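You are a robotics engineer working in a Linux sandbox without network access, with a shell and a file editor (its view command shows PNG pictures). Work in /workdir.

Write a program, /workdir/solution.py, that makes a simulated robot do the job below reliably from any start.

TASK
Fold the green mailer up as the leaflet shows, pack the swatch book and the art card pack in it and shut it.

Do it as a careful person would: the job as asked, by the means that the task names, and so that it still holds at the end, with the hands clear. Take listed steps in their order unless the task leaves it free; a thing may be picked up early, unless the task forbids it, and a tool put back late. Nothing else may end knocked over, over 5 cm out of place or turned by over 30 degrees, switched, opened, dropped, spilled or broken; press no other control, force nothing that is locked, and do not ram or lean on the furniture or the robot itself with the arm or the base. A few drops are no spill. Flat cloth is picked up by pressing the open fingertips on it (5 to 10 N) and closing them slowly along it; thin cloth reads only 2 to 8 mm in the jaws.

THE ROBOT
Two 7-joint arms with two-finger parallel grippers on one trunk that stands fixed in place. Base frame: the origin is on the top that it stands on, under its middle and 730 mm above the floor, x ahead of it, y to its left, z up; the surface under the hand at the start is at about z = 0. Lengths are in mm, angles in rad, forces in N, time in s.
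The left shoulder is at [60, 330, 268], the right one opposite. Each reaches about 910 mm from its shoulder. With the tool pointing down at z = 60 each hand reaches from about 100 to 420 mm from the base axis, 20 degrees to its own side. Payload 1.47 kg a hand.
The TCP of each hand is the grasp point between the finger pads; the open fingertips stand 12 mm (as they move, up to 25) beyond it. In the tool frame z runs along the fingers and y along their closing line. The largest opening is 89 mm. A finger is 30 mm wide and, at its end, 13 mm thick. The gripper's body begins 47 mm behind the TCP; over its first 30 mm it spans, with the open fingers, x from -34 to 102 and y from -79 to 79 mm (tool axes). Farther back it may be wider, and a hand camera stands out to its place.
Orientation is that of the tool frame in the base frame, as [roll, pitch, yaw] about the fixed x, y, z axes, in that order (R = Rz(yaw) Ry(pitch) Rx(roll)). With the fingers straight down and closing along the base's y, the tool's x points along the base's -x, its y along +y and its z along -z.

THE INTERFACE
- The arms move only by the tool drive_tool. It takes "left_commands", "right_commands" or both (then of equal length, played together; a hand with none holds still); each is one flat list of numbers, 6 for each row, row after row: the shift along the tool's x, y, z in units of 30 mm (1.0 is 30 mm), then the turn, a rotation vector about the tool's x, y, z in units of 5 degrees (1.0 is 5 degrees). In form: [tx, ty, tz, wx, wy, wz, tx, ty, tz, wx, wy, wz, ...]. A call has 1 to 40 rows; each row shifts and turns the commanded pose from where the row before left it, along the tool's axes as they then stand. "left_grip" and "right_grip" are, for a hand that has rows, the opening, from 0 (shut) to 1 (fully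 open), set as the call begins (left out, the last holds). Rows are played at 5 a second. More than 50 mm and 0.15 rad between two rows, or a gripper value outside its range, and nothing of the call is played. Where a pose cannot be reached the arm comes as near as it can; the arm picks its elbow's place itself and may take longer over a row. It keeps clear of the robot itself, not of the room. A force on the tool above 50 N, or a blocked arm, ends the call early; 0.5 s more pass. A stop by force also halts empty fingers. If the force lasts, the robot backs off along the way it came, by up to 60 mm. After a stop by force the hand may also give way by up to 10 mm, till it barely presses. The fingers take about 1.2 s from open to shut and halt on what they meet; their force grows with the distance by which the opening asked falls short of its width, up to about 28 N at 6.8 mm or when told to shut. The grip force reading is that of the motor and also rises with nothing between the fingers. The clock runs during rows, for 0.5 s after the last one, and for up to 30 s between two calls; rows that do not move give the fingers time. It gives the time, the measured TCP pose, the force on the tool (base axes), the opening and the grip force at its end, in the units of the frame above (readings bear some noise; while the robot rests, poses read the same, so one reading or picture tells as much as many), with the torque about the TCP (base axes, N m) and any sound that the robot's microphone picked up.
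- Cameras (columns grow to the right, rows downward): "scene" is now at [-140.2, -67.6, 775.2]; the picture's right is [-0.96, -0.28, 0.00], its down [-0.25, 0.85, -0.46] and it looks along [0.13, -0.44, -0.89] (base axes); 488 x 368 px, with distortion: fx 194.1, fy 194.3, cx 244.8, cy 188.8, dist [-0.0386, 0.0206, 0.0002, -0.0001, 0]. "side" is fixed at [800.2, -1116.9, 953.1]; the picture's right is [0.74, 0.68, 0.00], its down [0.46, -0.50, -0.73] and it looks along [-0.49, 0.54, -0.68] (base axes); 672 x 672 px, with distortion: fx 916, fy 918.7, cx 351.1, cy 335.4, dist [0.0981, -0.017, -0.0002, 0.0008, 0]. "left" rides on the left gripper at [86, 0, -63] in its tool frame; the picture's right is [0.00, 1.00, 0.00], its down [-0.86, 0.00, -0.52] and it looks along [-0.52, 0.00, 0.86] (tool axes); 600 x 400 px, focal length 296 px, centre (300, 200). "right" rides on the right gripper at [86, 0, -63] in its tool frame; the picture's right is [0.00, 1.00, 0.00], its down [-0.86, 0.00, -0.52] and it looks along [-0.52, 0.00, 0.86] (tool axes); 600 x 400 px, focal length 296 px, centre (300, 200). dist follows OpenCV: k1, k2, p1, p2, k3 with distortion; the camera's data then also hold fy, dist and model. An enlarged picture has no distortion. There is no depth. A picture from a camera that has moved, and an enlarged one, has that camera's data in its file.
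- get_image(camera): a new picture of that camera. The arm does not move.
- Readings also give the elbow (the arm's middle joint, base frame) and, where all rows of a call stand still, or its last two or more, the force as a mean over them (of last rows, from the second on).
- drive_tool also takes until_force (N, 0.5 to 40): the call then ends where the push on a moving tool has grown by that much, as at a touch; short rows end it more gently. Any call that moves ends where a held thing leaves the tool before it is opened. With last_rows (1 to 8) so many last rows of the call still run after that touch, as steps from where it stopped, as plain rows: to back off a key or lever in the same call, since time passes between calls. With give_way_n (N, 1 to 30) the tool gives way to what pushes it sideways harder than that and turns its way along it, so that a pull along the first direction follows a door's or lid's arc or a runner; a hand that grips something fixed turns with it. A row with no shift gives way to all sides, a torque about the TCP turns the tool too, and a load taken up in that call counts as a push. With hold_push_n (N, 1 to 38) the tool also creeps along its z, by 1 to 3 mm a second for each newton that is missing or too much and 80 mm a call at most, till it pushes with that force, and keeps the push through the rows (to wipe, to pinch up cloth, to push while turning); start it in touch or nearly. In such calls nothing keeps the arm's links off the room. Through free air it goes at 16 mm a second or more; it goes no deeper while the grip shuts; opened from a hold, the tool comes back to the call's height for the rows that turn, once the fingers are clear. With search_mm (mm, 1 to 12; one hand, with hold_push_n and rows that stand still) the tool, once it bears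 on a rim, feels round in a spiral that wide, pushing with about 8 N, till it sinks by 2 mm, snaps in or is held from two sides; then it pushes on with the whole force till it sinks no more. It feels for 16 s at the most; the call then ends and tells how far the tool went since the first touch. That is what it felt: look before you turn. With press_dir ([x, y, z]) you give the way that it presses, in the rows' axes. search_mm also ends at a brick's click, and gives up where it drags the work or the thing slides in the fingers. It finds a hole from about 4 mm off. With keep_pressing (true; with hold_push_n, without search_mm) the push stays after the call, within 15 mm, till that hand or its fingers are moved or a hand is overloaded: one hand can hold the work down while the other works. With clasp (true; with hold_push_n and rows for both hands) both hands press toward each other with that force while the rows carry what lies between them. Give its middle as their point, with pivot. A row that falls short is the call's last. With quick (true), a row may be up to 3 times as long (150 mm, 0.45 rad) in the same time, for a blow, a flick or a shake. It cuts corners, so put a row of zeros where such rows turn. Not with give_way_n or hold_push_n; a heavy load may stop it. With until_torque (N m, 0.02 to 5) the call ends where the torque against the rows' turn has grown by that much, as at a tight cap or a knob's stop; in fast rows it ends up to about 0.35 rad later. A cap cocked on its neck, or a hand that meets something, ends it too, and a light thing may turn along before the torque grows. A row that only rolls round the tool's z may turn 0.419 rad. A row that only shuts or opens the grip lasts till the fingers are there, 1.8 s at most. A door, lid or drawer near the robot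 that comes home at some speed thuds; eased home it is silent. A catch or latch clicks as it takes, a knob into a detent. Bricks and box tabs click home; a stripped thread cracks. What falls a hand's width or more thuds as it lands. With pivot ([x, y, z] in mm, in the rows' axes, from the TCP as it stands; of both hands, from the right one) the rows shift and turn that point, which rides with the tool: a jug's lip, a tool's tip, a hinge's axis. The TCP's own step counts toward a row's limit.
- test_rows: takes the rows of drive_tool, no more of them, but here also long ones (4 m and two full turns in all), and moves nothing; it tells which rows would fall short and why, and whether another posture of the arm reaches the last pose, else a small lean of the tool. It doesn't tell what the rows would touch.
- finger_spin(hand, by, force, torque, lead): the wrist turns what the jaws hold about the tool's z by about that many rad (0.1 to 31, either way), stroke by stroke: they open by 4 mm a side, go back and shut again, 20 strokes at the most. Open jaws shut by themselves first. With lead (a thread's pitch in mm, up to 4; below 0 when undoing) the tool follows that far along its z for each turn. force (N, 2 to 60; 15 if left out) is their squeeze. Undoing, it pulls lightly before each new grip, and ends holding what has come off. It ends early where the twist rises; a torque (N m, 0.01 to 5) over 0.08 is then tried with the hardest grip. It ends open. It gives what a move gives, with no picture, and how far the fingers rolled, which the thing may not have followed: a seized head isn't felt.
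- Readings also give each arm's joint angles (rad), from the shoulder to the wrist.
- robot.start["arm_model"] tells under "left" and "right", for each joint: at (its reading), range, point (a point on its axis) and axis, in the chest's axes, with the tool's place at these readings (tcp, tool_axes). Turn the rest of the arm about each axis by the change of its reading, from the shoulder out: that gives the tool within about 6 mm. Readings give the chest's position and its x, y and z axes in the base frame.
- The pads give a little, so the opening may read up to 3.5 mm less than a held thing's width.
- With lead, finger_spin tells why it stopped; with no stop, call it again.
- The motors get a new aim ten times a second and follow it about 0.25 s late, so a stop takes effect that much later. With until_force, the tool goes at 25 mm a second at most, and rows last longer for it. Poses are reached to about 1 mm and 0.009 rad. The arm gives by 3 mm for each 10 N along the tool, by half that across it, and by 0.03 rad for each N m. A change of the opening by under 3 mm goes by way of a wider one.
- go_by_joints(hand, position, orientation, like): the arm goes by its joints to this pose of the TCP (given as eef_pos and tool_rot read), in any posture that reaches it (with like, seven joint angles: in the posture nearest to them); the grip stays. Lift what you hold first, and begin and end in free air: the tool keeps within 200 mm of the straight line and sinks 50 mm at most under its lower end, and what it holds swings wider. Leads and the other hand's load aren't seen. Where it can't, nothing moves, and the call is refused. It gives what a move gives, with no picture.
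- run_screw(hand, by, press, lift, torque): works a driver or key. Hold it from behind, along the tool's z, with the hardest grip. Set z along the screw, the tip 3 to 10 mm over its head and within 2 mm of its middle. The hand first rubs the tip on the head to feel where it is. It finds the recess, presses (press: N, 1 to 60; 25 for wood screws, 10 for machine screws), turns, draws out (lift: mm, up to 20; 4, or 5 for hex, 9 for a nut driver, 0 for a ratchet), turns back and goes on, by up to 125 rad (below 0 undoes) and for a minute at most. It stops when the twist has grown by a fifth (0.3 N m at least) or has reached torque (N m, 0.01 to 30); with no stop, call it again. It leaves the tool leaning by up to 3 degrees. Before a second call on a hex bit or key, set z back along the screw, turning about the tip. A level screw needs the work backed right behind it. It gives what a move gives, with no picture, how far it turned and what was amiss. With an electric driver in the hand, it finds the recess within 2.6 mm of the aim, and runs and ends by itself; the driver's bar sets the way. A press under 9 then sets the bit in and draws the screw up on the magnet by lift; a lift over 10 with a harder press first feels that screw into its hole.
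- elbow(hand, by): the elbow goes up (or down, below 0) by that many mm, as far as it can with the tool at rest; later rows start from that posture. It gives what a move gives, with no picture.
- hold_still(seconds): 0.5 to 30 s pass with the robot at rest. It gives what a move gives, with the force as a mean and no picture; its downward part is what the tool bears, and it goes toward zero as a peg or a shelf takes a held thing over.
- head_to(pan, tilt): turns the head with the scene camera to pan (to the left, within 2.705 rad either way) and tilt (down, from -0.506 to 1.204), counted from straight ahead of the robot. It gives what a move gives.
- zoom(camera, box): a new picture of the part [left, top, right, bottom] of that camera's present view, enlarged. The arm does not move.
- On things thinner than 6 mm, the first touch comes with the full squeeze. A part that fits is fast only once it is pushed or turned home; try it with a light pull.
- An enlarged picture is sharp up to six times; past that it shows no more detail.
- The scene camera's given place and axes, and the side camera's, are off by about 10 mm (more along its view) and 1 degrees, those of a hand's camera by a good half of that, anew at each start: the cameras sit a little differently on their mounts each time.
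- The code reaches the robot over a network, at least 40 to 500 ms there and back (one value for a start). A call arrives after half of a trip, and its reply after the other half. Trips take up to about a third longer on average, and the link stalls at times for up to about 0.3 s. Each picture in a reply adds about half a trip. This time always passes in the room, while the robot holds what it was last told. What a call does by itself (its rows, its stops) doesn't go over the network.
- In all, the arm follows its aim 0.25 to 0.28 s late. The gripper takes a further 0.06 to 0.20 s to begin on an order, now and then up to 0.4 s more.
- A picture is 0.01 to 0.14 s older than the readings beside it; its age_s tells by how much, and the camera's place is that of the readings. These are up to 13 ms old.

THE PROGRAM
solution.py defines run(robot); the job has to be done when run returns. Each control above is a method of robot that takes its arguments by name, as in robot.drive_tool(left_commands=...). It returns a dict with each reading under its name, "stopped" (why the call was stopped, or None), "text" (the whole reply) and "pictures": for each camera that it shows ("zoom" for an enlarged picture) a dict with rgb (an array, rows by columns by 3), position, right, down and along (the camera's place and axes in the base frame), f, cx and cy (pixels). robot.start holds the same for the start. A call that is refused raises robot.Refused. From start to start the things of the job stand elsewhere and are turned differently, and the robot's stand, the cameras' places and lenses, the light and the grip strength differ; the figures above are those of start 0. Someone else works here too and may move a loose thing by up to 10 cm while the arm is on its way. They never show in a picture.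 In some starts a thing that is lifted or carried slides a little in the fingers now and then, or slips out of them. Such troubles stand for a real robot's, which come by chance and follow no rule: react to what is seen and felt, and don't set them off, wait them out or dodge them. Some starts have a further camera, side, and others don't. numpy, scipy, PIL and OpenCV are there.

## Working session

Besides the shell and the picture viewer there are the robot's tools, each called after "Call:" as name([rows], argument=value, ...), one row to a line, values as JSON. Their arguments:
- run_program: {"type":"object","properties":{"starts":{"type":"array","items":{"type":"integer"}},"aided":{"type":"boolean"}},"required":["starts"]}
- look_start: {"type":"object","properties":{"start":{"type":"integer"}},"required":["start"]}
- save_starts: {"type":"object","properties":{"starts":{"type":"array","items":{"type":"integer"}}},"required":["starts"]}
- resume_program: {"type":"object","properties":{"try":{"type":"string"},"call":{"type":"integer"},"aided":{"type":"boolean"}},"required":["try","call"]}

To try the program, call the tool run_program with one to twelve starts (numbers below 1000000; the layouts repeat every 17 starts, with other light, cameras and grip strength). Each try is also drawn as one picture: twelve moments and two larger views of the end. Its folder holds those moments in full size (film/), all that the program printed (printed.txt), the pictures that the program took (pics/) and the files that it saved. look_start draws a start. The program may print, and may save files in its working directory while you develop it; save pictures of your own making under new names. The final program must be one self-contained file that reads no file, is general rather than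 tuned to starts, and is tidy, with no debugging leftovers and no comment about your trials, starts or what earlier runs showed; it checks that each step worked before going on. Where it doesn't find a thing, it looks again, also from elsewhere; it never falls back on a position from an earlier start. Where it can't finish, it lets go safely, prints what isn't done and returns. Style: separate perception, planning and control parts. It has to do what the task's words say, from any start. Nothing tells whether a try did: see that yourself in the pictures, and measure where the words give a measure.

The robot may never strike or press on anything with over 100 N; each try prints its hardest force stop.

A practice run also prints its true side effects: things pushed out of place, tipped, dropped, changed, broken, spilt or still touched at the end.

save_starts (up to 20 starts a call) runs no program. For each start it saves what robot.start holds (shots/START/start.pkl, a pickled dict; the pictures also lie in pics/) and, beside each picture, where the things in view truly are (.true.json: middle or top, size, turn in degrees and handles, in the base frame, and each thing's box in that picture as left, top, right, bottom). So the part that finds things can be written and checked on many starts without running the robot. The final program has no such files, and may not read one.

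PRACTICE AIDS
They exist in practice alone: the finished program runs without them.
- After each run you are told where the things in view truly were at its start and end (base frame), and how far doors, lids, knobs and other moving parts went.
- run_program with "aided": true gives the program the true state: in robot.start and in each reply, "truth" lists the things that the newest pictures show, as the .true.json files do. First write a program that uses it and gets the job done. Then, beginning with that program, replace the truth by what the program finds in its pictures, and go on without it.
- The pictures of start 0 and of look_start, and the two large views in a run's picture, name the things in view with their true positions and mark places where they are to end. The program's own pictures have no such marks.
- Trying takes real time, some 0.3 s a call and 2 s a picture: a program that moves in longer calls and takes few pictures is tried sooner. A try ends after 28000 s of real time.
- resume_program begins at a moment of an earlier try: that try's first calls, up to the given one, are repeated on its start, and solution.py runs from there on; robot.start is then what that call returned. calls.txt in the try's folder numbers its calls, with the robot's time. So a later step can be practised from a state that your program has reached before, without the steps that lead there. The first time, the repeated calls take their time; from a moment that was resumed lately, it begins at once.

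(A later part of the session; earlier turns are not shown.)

```bash
cd /workdir; cat src/32_ways.py src/34_layout.py
```

```text
# ======================================================================================
# Planning: the ways of the hands on the mailer
# ======================================================================================
# Ways are laid out in the mailer's frame with the left hand at work and the right one
# holding, and are mirrored for the other side. Card springs back to a little over half
# of the angle that it was bent to, so each crease is bent far past the angle it is to keep.

FINGERTIP = np.array([0, 0, TIP])
CAMERA_EDGE, FAR_EDGE = FINGERTIP + 16 * X, FINGERTIP - 16 * X
FRONT_CREASE, BACK_CREASE = np.array([0, -HALF_DEPTH, 0]), np.array([0, HALF_DEPTH, 0])
WALL = -FRONT_EDGE - HALF_DEPTH


@dataclass
class Stroke:
    """One move: its way, the mm of each row, the opening set at its start and rows of rest at its end."""
    way: list
    step: float = 30
    opening: float = None
    rest: int = 0


def hand_axes(camera, toward=0, by=0):
    """Fingers down, with the camera toward one heading and the wrist leaning toward another."""
    return turn(heading(toward + 90), by) @ axes_from(-Z, heading(camera - 90))


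def rising(direction, angle):
    return direction * np.cos(np.radians(angle)) + Z * np.sin(np.radians(angle))


def backed(tool, distance):
    return moved(tool, -distance * tool[:3, 2])


def mirrored(tool, side):
    return np.diag([side, 1, 1, 1]) @ tool @ np.diag([1, side, 1, 1])


def laid_out(strokes, frame, side):
    return [replace(stroke, way=[frame @ mirrored(tool, side) for tool in stroke.way]) for stroke in strokes]


def whole_way(strokes):
    return [tool for stroke in strokes for tool in stroke.way]


def station(x, y, yaw, side):
    return flat_pose(x, side * y, 90 + side * (yaw - 90))


def pressing(point, camera, toward=0, by=0):
    return placed(hand_axes(camera, toward, by), point, FINGERTIP)


BASE_PRESS = pressing((-14, 32, CARD), 160, 125, 12)
BACK_PRESS = pressing((62, 88, CARD), 90, 90, 12)
FLAP_PRESS = pressing((-192, -10, CARD), 180, -90, 9)
RIM_PRESS = pressing((84, 0, 66), -90, -90, 10)
LID_PRESS = pressing((0, -38, 68), 0)


def wall_grip(along, height, lean):
    """A grip on the front wall from its edge, in the frame of the flat blank."""
    return placed(axes_from(turn(Z, -lean) @ Y, Z), FRONT_CREASE + (along, -height, CARD / 2), FINGERTIP)


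SWING_GRIP, HOLDING_GRIP = wall_grip(-55, 22, 5), wall_grip(-48, 24, 7)


def held(frame, angle, grip):
    """The pose of the hand that holds the front wall at this angle."""
    return frame @ panel_frame("front", {"front": angle}) @ grip


def over_wall(tool, frame):
    """The way from a grip on the front wall up into free air."""
    return [backed(tool, 48), moved(backed(tool, 85), -30 * frame[:3, 1])]


def at_front_edge(gap, height=0):
    return placed(hand_axes(90), (22, FRONT_EDGE - gap, height), CAMERA_EDGE)


def front_lift():
    """Rubs the flat front wall up by its edge, gets under it and pushes it over."""
    def pushing(offset, aside=0):
        return placed(hand_axes(90, 0, 12 * aside), FRONT_CREASE + offset + (44 + 18 * aside) * X, CAMERA_EDGE)

    rub = [placed(hand_axes(90), FRONT_CREASE + 22 * X + 50 * rising(-Y, a) + (3 * a / 38 - 3) * Z, CAMERA_EDGE)
           for a in (0, 9, 18, 28, 38)]
    under = [pushing(np.array([0, -out, up])) for out, up in
             ((68, 25), (66, 2), (54, 2), (52, 12), (49, 20), (44, 28), (37, 34))]
    arc = [pushing(38 * rising(-Y, a) + 1.5 * rising(-Y, a - 90) + 1.5 * Z, 1) for a in np.linspace(90, 150, 6)]
    clear = moved(arc[0], -25 * Y)
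    return [Stroke(rub[:1]), Stroke(rub[1:], 12), Stroke([moved(rub[-1], -18 * Y)] + under[:2]),
            Stroke(under[2:] + [pushing(np.array([0, -20, 38]), 0.5)] + arc, 12),
            Stroke(arc[::-1] + [clear, moved(clear, 70 * Z)], 20)]


def front_push(angle):
    """Pushes a front wall that stands at this angle over again."""
    def pushing(offset):
        return pressing(FRONT_CREASE + offset + (-25, -16, 0), 50)

    edge = WALL * rising(-Y, angle)
    outside = pushing(edge - 9 * Y - 14 * Z)
    arc = [pushing(42 * rising(-Y, a) + 1.5 * rising(-Y, a - 90) + 1.5 * Z) for a in (90, 110, 125, 135, 150)]
    return [Stroke([moved(outside, 60 * Z), outside], opening=0), Stroke(arc, 10),
            Stroke(arc[::-1] + [pushing(np.array([0, -24, 48])), pushing(np.array([0, -28, 110]))], 20)]


def base_swing():
    """For the holding hand: swings the base up about the pinned back wall, half way back, and down."""
    def swung(angle, wall):
        return held(inv(panel_frame("back", {"back": angle})), wall - angle, SWING_GRIP)

    up = [swung(a, 90 - a / 8) for a in range(0, 81, 10)]
    down = [swung(a, 90) for a in (30, 15, 0)] + [swung(0, a) for a in (105, 118, 100, 85)]
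    return [Stroke(up, 15), Stroke(up[7:4:-1] + [swung(42, 85)], 20), Stroke(down, 20)]


def off_back_wall():
    return [Stroke([moved(BACK_PRESS, shift) for shift in ((0, 0, 25), (60, 0, 50), (170, -110, 150))])]


def back_push(folds):
    """Gets behind the tuck flap, stands the lid up and pushes the back wall over.

    Gives the strokes up to the hard part, the single poses of that part, and the way out."""
    def pushing(radius, angle, drop=0, lean=0):
        point = BACK_CREASE + (-10, 0, 1.5 - drop) + radius * rising(Y, angle) + 2 * rising(Y, angle - 90)
        return placed(hand_axes(90, 90, lean), point, FAR_EDGE)

    edge = apply(panel_frame("tuck", folds), (0, TUCK_EDGE, 0)) - BACK_CREASE
    first = min(np.degrees(np.arctan2(edge[2], edge[1])) - 2, 78)
    behind = moved(pushing(222, first, 35), 12 * Y)
    upright_lid = [pushing(220, a, 35) for a in np.linspace(first, 85, 6)]
    slide_down = [pushing(170, 100, 0, 10), pushing(120, 110, 0, 12), pushing(70, 112, 0, 12), pushing(55, 112, 0, 12)]
    hard = [pushing(55, a, drop) for a, drop in ((155, 8), (158, 10), (161, 12), (163, 14))]
    ease = [pushing(55, a, 0, lean) for a, lean in ((140, 0), (125, 8), (110, 14), (95, 20))] + [pushing(60, 70, 0, 25)]
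    over = [pushing(120, 66, 0, 25), pushing(200, 70, 0, 15), pushing(260, 72), moved(pushing(260, 72), -150 * Y)]
    return ([Stroke([moved(behind, 80 * Z), behind], opening=0), Stroke(upright_lid + slide_down, 15),
             Stroke([pushing(55, 125, 0, 5), pushing(55, 138), pushing(55, 148, 4)], 8)],
            [Stroke(hard, 4)], [Stroke(ease, 12), Stroke(over, 20)])


def against_ear(wall, wall_angle, angle, axes, radius, height):
    """Shut fingers against the outer face of a wall's left ear."""
    name = sided(f"{wall} ear", 1)
    frame = panel_frame(name, {wall: wall_angle, name: angle})
    outward, card = -frame[:3, 2], apply(frame, PANELS[name].samples(5))
    spot = apply(frame, (EAR_CREASE + radius, np.sign(PANELS[wall].hinge[1]) * (HALF_DEPTH + height), 0))
    tool = placed(axes, spot + 45 * outward, FINGERTIP)
    for _ in range(6):
        tool = moved(tool, -outward * (block_distance(apply(inv(tool), card), hand_blocks(0)).min() - CARD / 2))
    return tool


def back_ear_push():
    way = []
    for angle in np.linspace(-42, 172, 15):
        camera, toward, by, radius, height = (np.interp(angle, (0, 80, 130), values) for values in (
            (0, -35, -52), (-8, -45, -57), (34, 33, 34), (46, 35, 31), (20, 30, 36)))
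        way.append(against_ear("back", 84, angle, hand_axes(camera, toward, by), radius, height))
    return [Stroke([moved(way[0], (35, 0, 70)), moved(way[0], (20, 0, 15)), way[0]], opening=0),
            Stroke(way[1:-3], 12), Stroke(way[-3:], 8), Stroke(way[:6:-1] + [moved(way[7], (45, 0, 50))], 20)]


def front_ear_push(wall_angle):
    way = []
    for angle in np.linspace(-15, 172, 13):
        toward, by, radius = (np.interp(angle, (0, 90, 170), values)
                              for values in ((-90, -60, -20), (8, 10, 10), (33, 33, 28)))
        way.append(against_ear("front", wall_angle, angle, hand_axes(0, toward, by), radius, 24))
    return [Stroke([moved(way[0], (10, 0, 70)), way[0]], opening=0),
            Stroke(way[1:-3], 12), Stroke(way[-3:], 8), Stroke(way[:5:-1] + [moved(way[6], (25, 0, 70))], 20)]


def astride(x, z, opening):
    """Fingers astride the left wall, with the inner fingertip at (x, z)."""
    return placed(hand_axes(-90, -90, 12), (x + opening / 2, -4, z), (0, 0, tip_length(opening)))


def side_roll():
    """Waits beside the side flap, gets under it, and then lifts it and rolls it in over the ears."""
    def ramp(angle, out=0):
        axes = turn(X, np.interp(angle, (20, 70), (0, 12))) @ hand_axes(-90, 0, np.interp(angle, (15, 45), (28, 0)))
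        return placed(axes, np.array([HALF_LENGTH + out, -4, 1.5]) + 127 * rising(X, angle), (0, 13, TIP - 26))

    curl = [Stroke([astride(x, z, gap)], 6, opening, rest) for x, z, gap, opening, rest in (
        (46, 44, 56, 56, 3), (56, 28, 42, 42, 3), (68, 20, 27, 27, 3), (75, 18, 17, 14, 4),
        (79, 18, 11, 7, 4), (80, 18, 10, 0, 4), (78, 18, 13, 13, 4), (70, 20, 30, 30, 3))]
    return ([Stroke([moved(ramp(15, 45), 70 * Z), ramp(15, 45)], opening=0)], [Stroke([ramp(16)], 12)],
            [Stroke([ramp(a) for a in np.linspace(22, 90, 8)], 12), Stroke([astride(115, 104, 0)]),
             Stroke([astride(104, 104, 60)], opening=60, rest=3),
             Stroke([astride(72, 104, 60), astride(53, 89, 60), astride(44, 67, 60)], 10),
             *curl, Stroke([backed(astride(70, 20, 30), 70)])])


def tipped(frame, side, far_side_flat):
    """The mailer tipped so that a finger fits under the edge of one side flap."""
    heel = 133 if far_side_flat else 92
    return frame @ turn_about(-side * heel * X, -side * Y, np.degrees(43 / (heel + FLAP_EDGE)))


def tuck_roll(folds):
    """Takes the tuck flap by its side and rolls it over."""
    def gripping(angle, lid):
        grip = placed(axes_from(-X, Z), (52, TUCK_CREASE + 33, CARD / 2), FINGERTIP)
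        return panel_frame("tuck", {"back": folds["back"], "lid": lid, "tuck": angle}) @ grip

    way = [gripping(a, np.interp(a, (folds["tuck"], 100), (folds["lid"], -15)))
           for a in np.linspace(folds["tuck"], 125, 7)]
    ease = [gripping(100, -10), gripping(69, -10)]
    return [Stroke([moved(way[0], (70, 0, 15))], opening=54, rest=2), Stroke(way[:1]),
            Stroke(way[:1], opening=0, rest=6), Stroke(way[1:], 12), Stroke(ease),
            Stroke(ease[-1:], opening=27, rest=4), Stroke([moved(ease[-1], 90 * X)])]


def wing_fold(folds, pinch):
    """Pushes the lid's wing round from the side; then pinches it toward the lid, to this opening."""
    def beside(before, inward, opening):
        axes = axes_from(-heading(18), -Z)
        point = (WING_CREASE - inward, LID_CREASE + 55, CARD / 2 + before)
        return panel_frame("lid", folds) @ placed(axes, point, (0, 0, tip_length(opening)))

    push = [beside(before, inward, 0) for before, inward in (
        (-32, -75), (-32, -28), (-14, -28), (6, -28), (20, -26), (30, -14), (34, 0), (32, 14), (28, 22))]
    out = [beside(before, inward, 0) for before, inward in ((34, 0), (34, -25), (30, -48))]
    squeeze = [Stroke([beside(before, inward, opening)], 6, opening, 2) for before, inward, opening in (
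        (9, 0, 44), (10, 24, 40), (7, 30, 26), (pinch / 2 - 4, 32, pinch))]
    return [Stroke([moved(push[0], 40 * Z), push[0]], opening=0), Stroke(push[1:], 10), Stroke(out),
            Stroke([beside(9, -42, 44)], opening=44, rest=4), *squeeze,
            Stroke([beside(9, 30, 44), beside(9, -50, 44)], 10, 44)]


def lid_shutting(folds):
    """Takes lid and tuck flap between the fingers, swings them down, lets the flap in and pushes the lid home."""
    def from_above(lid, before, depth, opening):
        point = (0, TUCK_CREASE - depth, CARD / 2 + before)
        frame = panel_frame("lid", {"back": np.interp(lid, (0, 20), (88, 90)), "lid": lid})
        return frame @ placed(axes_from(-Y, -Z), point, (0, 0, tip_length(opening)))

    def on_lid(lid, depth, across, opening):
        axes = axes_from(np.cross(across, X), across)
        point = apply(panel_frame("lid", {"back": 90, "lid": lid}), (0, TUCK_CREASE - depth, 0))
        return placed(axes, point, (0, opening / 2, tip_length(opening)))

    def spanning(lid, tuck, depth, down):
        now = {"back": 90, "lid": lid, "tuck": tuck}
        span = (apply(panel_frame("lid", now), (0, TUCK_CREASE - depth, 0))
                - apply(panel_frame("tuck", now), (0, TUCK_CREASE + down, 0)))
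        return on_lid(lid, depth, unit(span), norm(span)), norm(span)

    now = folds["back"] + folds["lid"] - 88
    take = [Stroke([from_above(now * share, before, depth, opening)], 6, opening, 2)
            for share, before, depth, opening in ((1, 9, 0, 44), (0.5, 11, 18, 40), (0, 13, 27, 30))]
    swing = [from_above(10, 13, 28, 30)] + [spanning(lid, 135, 37, 37)[0] for lid in np.linspace(24, 68, 5)]
    spread = [spanning(68, 120, 35, 34), spanning(68, 104, 32, 30),
              (on_lid(69, 27, rising(Y, 12), 56), 56), (on_lid(70, 25, Y, 66), 66)]
    home = [on_lid(lid, 22, rising(Y, -4), 66) for lid in (78, 84, 90, 94)]
    return [Stroke([from_above(now, 9, -45, 44)], opening=44, rest=4), *take, Stroke(swing, 8),
            *(Stroke([tool], 6, opening) for tool, opening in spread), Stroke(home, 6),
            Stroke([moved(home[-1], 14 * Z)], 3), Stroke([moved(home[-1], 80 * Z)])]


# ======================================================================================
# Planning: where the work is done, and how the things are picked up and put down
# ======================================================================================

MAIN_STATION = (235, 0, 90)
SWING_STATION = (280, -120, 90)
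EAR_STATION = (213, -25, 52)
SIDE_STATION = (212, -45, 73)
LID_STATION = (222, -30, 55)
SHUT_STATION = (235, -75, 90)
WORK_CENTRE, WORK_RADIUS = np.array([225.0, 0, 0]), 242
DRAG_SHARE = 0.43
PICK_OPENING = 72.0


def plan_front_lift(frame):
    """The margin, side and lifting arm of the roomiest way to raise the front wall with uncrossed arms."""
    options = []
    for side, arm in product(ARM_NAME, repeat=2):
        lift = [frame @ mirrored(tool, side) for tool in [moved(at_front_edge(7), 70 * Z)] + whole_way(front_lift())]
        spot = frame @ mirrored(BASE_PRESS, side)
        if arm * side * frame[1, 0] > 0.5 or arm * (np.mean(lift, 0) - spot)[1, 3] > 70:
            options.append((min(way_quality(arm, lift, BARE_ROOM),
                                way_quality(-arm, [moved(spot, 110 * Z), spot], BARE_ROOM)), side, arm))
    return max(options)


def blank_station(blank):
    """Where the flat blank is to lie, turned as it is, for its front wall to be raised."""
    ahead = (blank.points() - blank.centre)[:, 0].max()
    frames = {y: flat_pose(np.clip(375 - ahead, 205, 226), y, blank.yaw) for y in (0, 30, -30, 60, -60)}
    return frames[max(frames, key=lambda y: plan_front_lift(frames[y])[0] - 0.1 * abs(y)
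                      + 0.02 * np.sign(blank.centre[1]) * y)]


def drag_ways(blank, goal):
    """Arms and ways for one stroke of a fingertip on the blank, which follows only a share of it."""
    stroke = (goal - blank.centre) / DRAG_SHARE
    slip = (1 - DRAG_SHARE) * stroke
    scale = min(1, *(np.array([130, 72]) / (np.abs(slip @ blank.frame[:3, :2]) + 1e-6)))
    for spot, lean in product(((0, 0), (135, 0), (-135, 0), (0, 165)), (0, 15)):
        first = apply(blank.frame, (*spot, CARD)) - scale * slip / 2
        arms = sorted(ARM_NAME, key=lambda arm: abs(norm(first - shoulder(arm)) - 520))
        for arm, camera in product(arms, (0, 60, -60, 120, -120)):
            away = bearing(first - shoulder(arm))
            start, end = (pressing(point, away + camera, away, lean) for point in (first, first + scale * stroke))
            yield arm, [moved(start, 70 * Z), start, end, moved(end, 70 * Z)]


def level_gap(points, others):
    return ball_gap(points[None] * [1, 1, 0], 0, others * [1, 1, 0], 0)[0]


def items_gap(frame, other):
    return level_gap(apply(frame, ITEM_POINTS), apply(other, ITEM_POINTS))


def plan_parking(blank, goal, items):
    """The side to start the folding on, and in order the things that have to be moved, each with its spot."""
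    seen = np.vstack([blank.points()] + [apply(frame, ITEM_POINTS) for frame in items.values()])
    spots = [flat_pose(255, side * y, 0) for side in ARM_NAME
             for y in np.arange(290, np.clip((side * seen[:, 1]).max() - 25, 366, 480), 15)]
    plans = []
    for side in ARM_NAME:
        route = [blank.frame, goal] + [station(*place, side) for place in (SWING_STATION, SIDE_STATION)]
        carry = [held(frame, 88, mirrored(SWING_GRIP, side)) for frame in route[1:3]]
        awkward = max(0, 20 - way_quality(-side, [backed(carry[0], 85)] + carry, BARE_ROOM))
        swept = np.vstack([Mailer(frame).points() for frame in subdivided(route, 25, 0.1)])

        def is_clear(frame, lies_there=False):
            points = apply(frame, ITEM_POINTS)
            needed = min(20, level_gap(points, blank.points()) - 3) if lies_there else 20
            return level_gap(points, swept) > needed and level_gap(points, WORK_CENTRE[None]) > WORK_RADIUS + 20

        free = [spot for spot in spots if is_clear(spot)]
        choices = {name: [frame] + free if is_clear(frame, True) else free for name, frame in items.items()}
        for first, second in (ITEMS, ITEMS[::-1]):
            for one, other in product(choices[first], choices[second]):
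                moves = [(name, spot) for name, spot in ((first, one), (second, other)) if spot is not items[name]]
                if not moves or min(items_gap(one, other), items_gap(one, items[second])) > 21:
                    cost = sum(1000 + norm(spot[:3, 3] - items[name][:3, 3]) + 2 * abs(spot[1, 3]) for name, spot in moves)
                    plans.append((cost + side * blank.centre[1] + 60 * min(awkward, 100), side, moves))
    if not plans:
        raise Trouble("there is no room to put the things aside")
    return min(plans, key=lambda plan: plan[0])[1:]


@dataclass
class Grasp:
    """An arm, the end of the thing that its camera is on, and its lean toward the camera and across."""
    arm: int
    end: float
    lean: float
    across: float

    def holding(self, across=0):
        """The tool's pose in the frame of the thing, which lines up with the pads once it is lifted."""
        axes = turn(X, across) @ hand_axes(0, 0, self.lean)
        return placed(axes, (0, 0, 9), (0, 0, tip_length(ITEM_SIZE[1])))

    def pick(self, frame):
        return frame @ flat_pose(0, 0, self.end) @ self.holding(self.across)


def low_approach(arm, tool):
    """The way down to a pose on the table; near the shoulder the arm only reaches it from low outside."""
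    outside = drawn_out(arm, tool, 290)
    return [moved(outside, 110 * Z), moved(outside, 38 * Z), moved(tool, 30 * Z), tool]


def box_approach(tool):
    return [moved(tool, 100 * Z), moved(tool, 14 * Z), tool]


def place_in_box(frame, side):
    return frame @ pose(turn(Z, -90), (34 * side, 3.5, CARD))


def grasps(leans):
    options = [Grasp(*option) for option in product(ARM_NAME, (0, 180), leans, (0, 10, -10))]
    return sorted(options, key=lambda grasp: abs(grasp.lean - leans[0]) + 2 * abs(grasp.across))


def plan_carrying(frame, goals, into_box, others, room_of):
    """The grasp on a thing and the goal for it that leave the arm most room."""
    best, placing = (-np.inf, None, None), {}
    for rank, grasp in enumerate(grasps((8, 0, 16) if into_box else (0, 12, -12, 22))):
        arm, way = grasp.arm, low_approach(grasp.arm, grasp.pick(frame))
        ceiling = AMPLE - 0.2 * rank
        if best[0] > ceiling - 6:
            break
        clearance = min(block_distance(apply(inv(tool), others), hand_blocks(PICK_OPENING)).min() for tool in way)
        if clearance < 2:
            continue
        if (arm, grasp.lean) not in placing:
            ends = [goal @ grasp.holding() for goal in goals]
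            ways = [box_approach(end) if into_box else low_approach(arm, end) for end in ends]
            placing[arm, grasp.lean] = [way_quality(arm, each, room_of(arm, each)) for each in ways]
        goal = int(np.argmax(placing[arm, grasp.lean]))
        quality = min(placing[arm, grasp.lean][goal], AMPLE) - 0.2 * rank
        if quality > best[0]:
            quality = min(quality, way_quality(arm, way, room_of(arm, way)) - 0.2 * rank)
        if quality > best[0]:
            best = (quality, grasp, goals[goal])
    if best[0] < -15:
        raise Trouble("neither hand can carry it")
    return best[1:]
```

```bash
cd /workdir; cat src/40_body.py src/42_sight.py src/44_hands.py
```

```text
# ======================================================================================
# Control: the robot's body
# ======================================================================================

HEAD_TILT = 1.1


class Body:
    """The robot's controls in terms of poses, and its cameras in terms of views."""

    def __init__(self, robot):
        self.robot, self.reading = robot, robot.start
        self.aim = {arm: self.tool(arm) for arm in ARM_NAME}
        self.trail = {arm: [] for arm in ARM_NAME}
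        self.mounts = {camera: np.zeros(6) for camera in ("scene", *ARM_NAME.values())}
        self.head_view, self.head_pan = None, None
        self.clicks = 0

    def call(self, control, **arguments):
        try:
            reply = getattr(self.robot, control)(**arguments)
        except self.robot.Refused as refusal:
            raise Trouble(f"{control} was refused: {refusal}") from None
        if "left_eef_pos" in reply:
            self.reading = reply
        self.clicks += sum(line.count("click") for line in reply["text"].splitlines() if line.startswith("heard"))
        return reply

    def read(self, arm, name):
        return np.array(self.reading[f"{ARM_NAME[arm]}_{name}"], float)

    def tool(self, arm):
        return pose(Rotation.from_euler("xyz", self.read(arm, "tool_rot")).as_matrix(), self.read(arm, "eef_pos"))

    def joints(self, arm):
        return self.read(arm, "joint angles")

    def force(self, arm):
        return self.read(arm, "ft_force")

    def opening(self, arm):
        return float(np.clip(self.read(arm, "width"), 0, FULL_OPENING))

    def rows(self, poses):
        steps = [difference(a, b) for a, b in zip(poses, poses[1:])]
        return [float(n) for a, (shift, spin) in zip(poses, steps)
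                for n in (*(shift @ a[:3, :3] / 30), *(np.degrees(spin) / 5))]

    def reaches(self, arm, way):
        rows = self.rows(subdivided([self.aim[arm]] + way, 48, 0.145)[:41])
        return "short" not in self.call("test_rows", **{f"{ARM_NAME[arm]}_commands": rows})["text"]

    def move(self, arm, way, step=30, opening=None, rest=0, **options):
        """Drives along a way, then rests for some rows. Tells whether a touch that was asked for ended it."""
        way = [way] if isinstance(way, np.ndarray) else list(way)
        name = ARM_NAME[arm]
        if opening is not None:
            options[f"{name}_grip"] = float(np.clip(opening / FULL_OPENING, 0, 1))
        ahead = subdivided([self.aim[arm]] + way, step, 0.12)[1:] + way[-1:] * rest
        for _ in range(6 + len(ahead) // 40):
            part, ahead = ahead[:40], ahead[40:]
            reply = self.call("drive_tool", **{f"{name}_commands": self.rows([self.aim[arm]] + part)}, **options)
            stopped = reply["stopped"] or ""
            if stopped or "short" in reply["text"]:
                done = self.resume_from_stop(arm, part, bool(stopped))
                if "as was asked" in stopped:
                    return True
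                if "left the tool" not in stopped:
                    raise Trouble(stopped or f"the {name} hand fell short")
                ahead = subdivided([self.aim[arm], part[done]], step, 0.12)[1:] + part[done + 1:] + ahead
            else:
                self.trail[arm] += part
                self.aim[arm] = self.tool(arm) if "hold_push_n" in options else part[-1]
            if not ahead:
                return False
        raise Trouble(f"the {name} hand was stopped again and again")

    def resume_from_stop(self, arm, part, both):
        """After a stop the commanded pose is the measured one. Tells which row had been reached."""
        for each in ARM_NAME if both else [arm]:
            self.aim[each] = self.tool(each)
        done = int(np.argmin([norm(shift) + 100 * norm(spin)
                              for shift, spin in (difference(self.aim[arm], row) for row in part)]))
        self.trail[arm] += part[:done]
        return done

    def shift(self, arm, by, **options):
        return self.move(arm, moved(self.aim[arm], by), **options)

    def touch(self, arm, by, force):
        return self.shift(arm, by, step=3, until_force=force)

    def grip(self, arm, opening):
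        rest = 2 + int(abs(self.opening(arm) - opening) / 14)
        self.move(arm, self.aim[arm], opening=opening, rest=rest)

    def swing(self, arm, target, joints):
        reply = self.call("go_by_joints", hand=ARM_NAME[arm], position=target[:3, 3].tolist(), like=joints.tolist(),
                          orientation=Rotation.from_matrix(target[:3, :3]).as_euler("xyz").tolist())
        self.aim[arm] = self.tool(arm) if reply["stopped"] else target
        self.trail[arm] = [self.aim[arm]]
        if reply["stopped"]:
            raise Trouble(reply["stopped"])

    def balls(self, arm):
        """Centres and radii of the balls that fill an arm and its hand as they stand."""
        tool = self.tool(arm)[None]
        parts = arm_balls(arm, self.joints(arm)[None]), hand_balls(tool[:, :3, :3], tool[:, :3, 3], self.opening(arm))
        return np.vstack([centres[0] for centres, _ in parts]), np.concatenate([radii for _, radii in parts])

    def view(self, camera, picture):
        centres, radii, blocks = [], [], []
        for arm in ARM_NAME:
            arm_centres, arm_radii = arm_balls(arm, self.joints(arm)[None])
            shown = len(arm_radii) - 6 * (camera == ARM_NAME[arm])
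            centres += list(arm_centres[0, :shown])
            radii += list(arm_radii[:shown])
            blocks += [apply(self.tool(arm), block_corners(block + np.tile([-2, 2], 3)))
                       for block in hand_blocks(self.opening(arm))]
        for a, b, radius in MAST + [column(1), column(-1)]:
            line = np.linspace(a, b, int(1.5 * norm(b - a) / radius) + 2)
            centres += list(line)
            radii += [radius] * len(line)
        return View(camera, picture, self.mounts, (centres, radii), blocks)

    def hand_view(self, arm):
        name = ARM_NAME[arm]
        return self.view(name, self.call("get_image", camera=name)["pictures"][name])

    def head_zoom(self, point, radius, pan=0.0):
        """An enlarged picture from the head of the space round a point."""
        if pan != self.head_pan:
            self.call("head_to", pan=pan, tilt=HEAD_TILT)
            self.head_view = self.view("scene", self.call("get_image", camera="scene")["pictures"]["scene"])
            self.head_pan = pan
        whole = self.head_view
        size = np.array(whole.shape[::-1])
        half = size / size[1] * whole.focal * radius / whole.local(np.asarray(point, float))[2]
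        half = np.minimum(half, size / 2)
        middle = np.clip(whole.project(np.asarray(point, float)), half, size - half)
        box = [int(n) for n in (*(middle - half), *(middle + half))]
        return self.view("scene", self.call("zoom", camera="scene", box=box)["pictures"]["zoom"])


# ======================================================================================
# Control: looking
# ======================================================================================

class Sight:
    """Takes the pictures and keeps what is known of the mailer and the things."""

    def __init__(self, body):
        self.body = body
        self.mailer, self.items, self.packed = None, {}, {}
        self.changed = set()

    def obstacles(self, but=None):
        """Points on all that lies on the table."""
        points = [np.array([[0.0, 0, -100]])] + ([self.mailer.points()] if self.mailer else [])
        return np.vstack(points + [apply(frame, ITEM_POINTS) for name, frame in self.items.items() if name != but])

    def expect(self, folds, frame=None):
        self.mailer = Mailer(self.mailer.frame if frame is None else frame, {**self.mailer.folds, **folds})
        self.changed |= set(folds)


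# ======================================================================================
# Control: the hands
# ======================================================================================

class Hands:
    """Takes the hands to their work and back, and presses and holds with them."""

    def __init__(self, body, obstacles):
        self.body, self.obstacles = body, obstacles
        self.holder, self.grip, self.place = None, None, None
        self.way_out = {arm: None for arm in ARM_NAME}

    def room(self, arm, way):
        """There is room to the side where the arm stands already or where its work lies."""
        centres, radii = self.body.balls(arm)
        farthest = max(abs(tool[1, 3]) for tool in way)
        width = max(465, (np.abs(centres[:, 1]) + radii).max() + 15, farthest + 150 if farthest > 370 else 0)
        return Room(*self.body.balls(-arm), self.obstacles(), width, self.body.opening(arm))

    def best_way(self, options):
        """Of pairs of arm and way, the first that leaves ample room, or else the roomiest."""
        best = (-np.inf, None)
        for arm, way in options:
            quality = way_quality(arm, way, self.room(arm, way))
            if quality > best[0] + 3:
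                best = (quality, (arm, way))
            if quality > AMPLE - 8:
                break
        if best[0] < -10:
            raise Trouble("neither hand has room")
        return best[1]

    def enter(self, arm, way, opening=None):
        """Goes to the first pose of a way, in a posture that suits the whole of it."""
        body = self.body
        if min(arm * tool[1, 3] for tool in way) < -115 and self.is_at(-arm, perch(-arm)):
            self.enter(-arm, [high_perch(-arm)])
        height = max(130, way[0][2, 3] + 15) if len(way) > 1 else 0
        transfer = plan_transfer(arm, body.joints(arm), body.aim[arm], way, self.room(arm, way), height)
        if transfer.margin < 0 and len(way) > 1 and not self.is_at(arm, perch(arm)):
            self.perch(arm)
            transfer = plan_transfer(arm, body.joints(arm), body.aim[arm], way, self.room(arm, way), height)
        if transfer.margin < -22:
            raise Trouble(f"the {ARM_NAME[arm]} arm has no clear way")
        if transfer.exit:
            body.move(arm, transfer.exit)
        body.swing(arm, transfer.entry[0], transfer.joints)
        body.move(arm, transfer.entry[1:], opening=opening)
        body.trail[arm] = [body.aim[arm]]

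    def is_at(self, arm, tool):
        shift, spin = difference(self.body.aim[arm], tool)
        return norm(shift) < 6 and norm(spin) < 0.05

    def perch(self, arm):
        if not self.is_at(arm, perch(arm)):
            self.enter(arm, [perch(arm)])

    def play(self, arm, strokes):
        for stroke in strokes:
            self.body.move(arm, stroke.way, stroke.step, stroke.opening, stroke.rest)

    def work(self, arm, strokes):
        self.enter(arm, whole_way(strokes), strokes[0].opening)
        self.play(arm, strokes)

    def land(self, arm, tool, force=3, depth=10):
        """Lowers shut fingers onto what should be at a pose. Tells whether they met something."""
        self.body.move(arm, moved(tool, 12 * Z), opening=0, rest=2 + int(self.body.opening(arm) / 14))
        return self.body.touch(arm, -(12 + depth) * Z, force)

    def press(self, arm, tool, force):
        """Presses down at a pose without pulling sideways."""
        body = self.body
        if not self.land(arm, tool, 5):
            raise Trouble("there was nothing to press on")
        inward = unit((shoulder(arm) - tool[:3, 3]) * [1, 1, 0])
        body.shift(arm, force * (0.15 * inward - 0.24 * Z), step=4)
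        for _ in range(4):
            felt = body.force(arm)
            body.shift(arm, [*(0.4 * felt[:2]), 0.22 * (felt[2] - force)], step=4)
            if body.force(arm)[2] > 0.85 * force:
                return
        raise Trouble("what was to be pressed gave way")

    def bear_down(self, arm, force, rounds):
        """Goes down in short steps till the push has reached a force."""
        for _ in range(rounds):
            missing = force - self.body.force(arm)[2]
            if missing < 1:
                return
            self.body.shift(arm, -np.clip(missing / 3.5, 1.5, 4) * Z, step=2)

    def lift_off(self, arm, height=80):
        tool = self.body.tool(arm)
        self.body.move(arm, [moved(tool, 15 * Z), drawn_out(arm, upright(moved(tool, height * Z)), 290)], 20)

    def take_wall(self, arm, mailer, grip, stations):
        """Grips the front wall, in a posture from which the arm can carry the mailer to these places."""
        grip = mirrored(grip, -arm)
        tool = held(mailer.frame, min(mailer.folds["front"] + 9, 88), grip)
        way = over_wall(tool, mailer.frame)[::-1] + [tool]
        self.enter(arm, way + stations, 50)
        self.body.move(arm, way, opening=50)
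        self.holder, self.grip, self.place = arm, grip, mailer.frame
        self.body.grip(arm, 0)
        if self.body.opening(arm) > 3 * CARD:
            raise Trouble("the fingers did not close on the front wall")

    def carry(self, frame, wall=88):
        self.body.move(self.holder, held(frame, wall, self.grip), 15)
        self.place = frame

    def leave_wall(self):
        arm, self.holder = self.holder, None
        self.body.grip(arm, 44)
        self.body.move(arm, over_wall(self.body.aim[arm], self.place))

    def retrace(self, arm):
        """Backs out along the way by which the hand came in."""
        trail = self.body.trail[arm][::-1]
        kept = trail[:1]
        for tool in trail:
            shift, spin = difference(kept[-1], tool)
            if norm(shift) > 6 or norm(spin) > 0.05:
                kept.append(tool)
        self.body.move(arm, kept + trail[-1:], 15)
```

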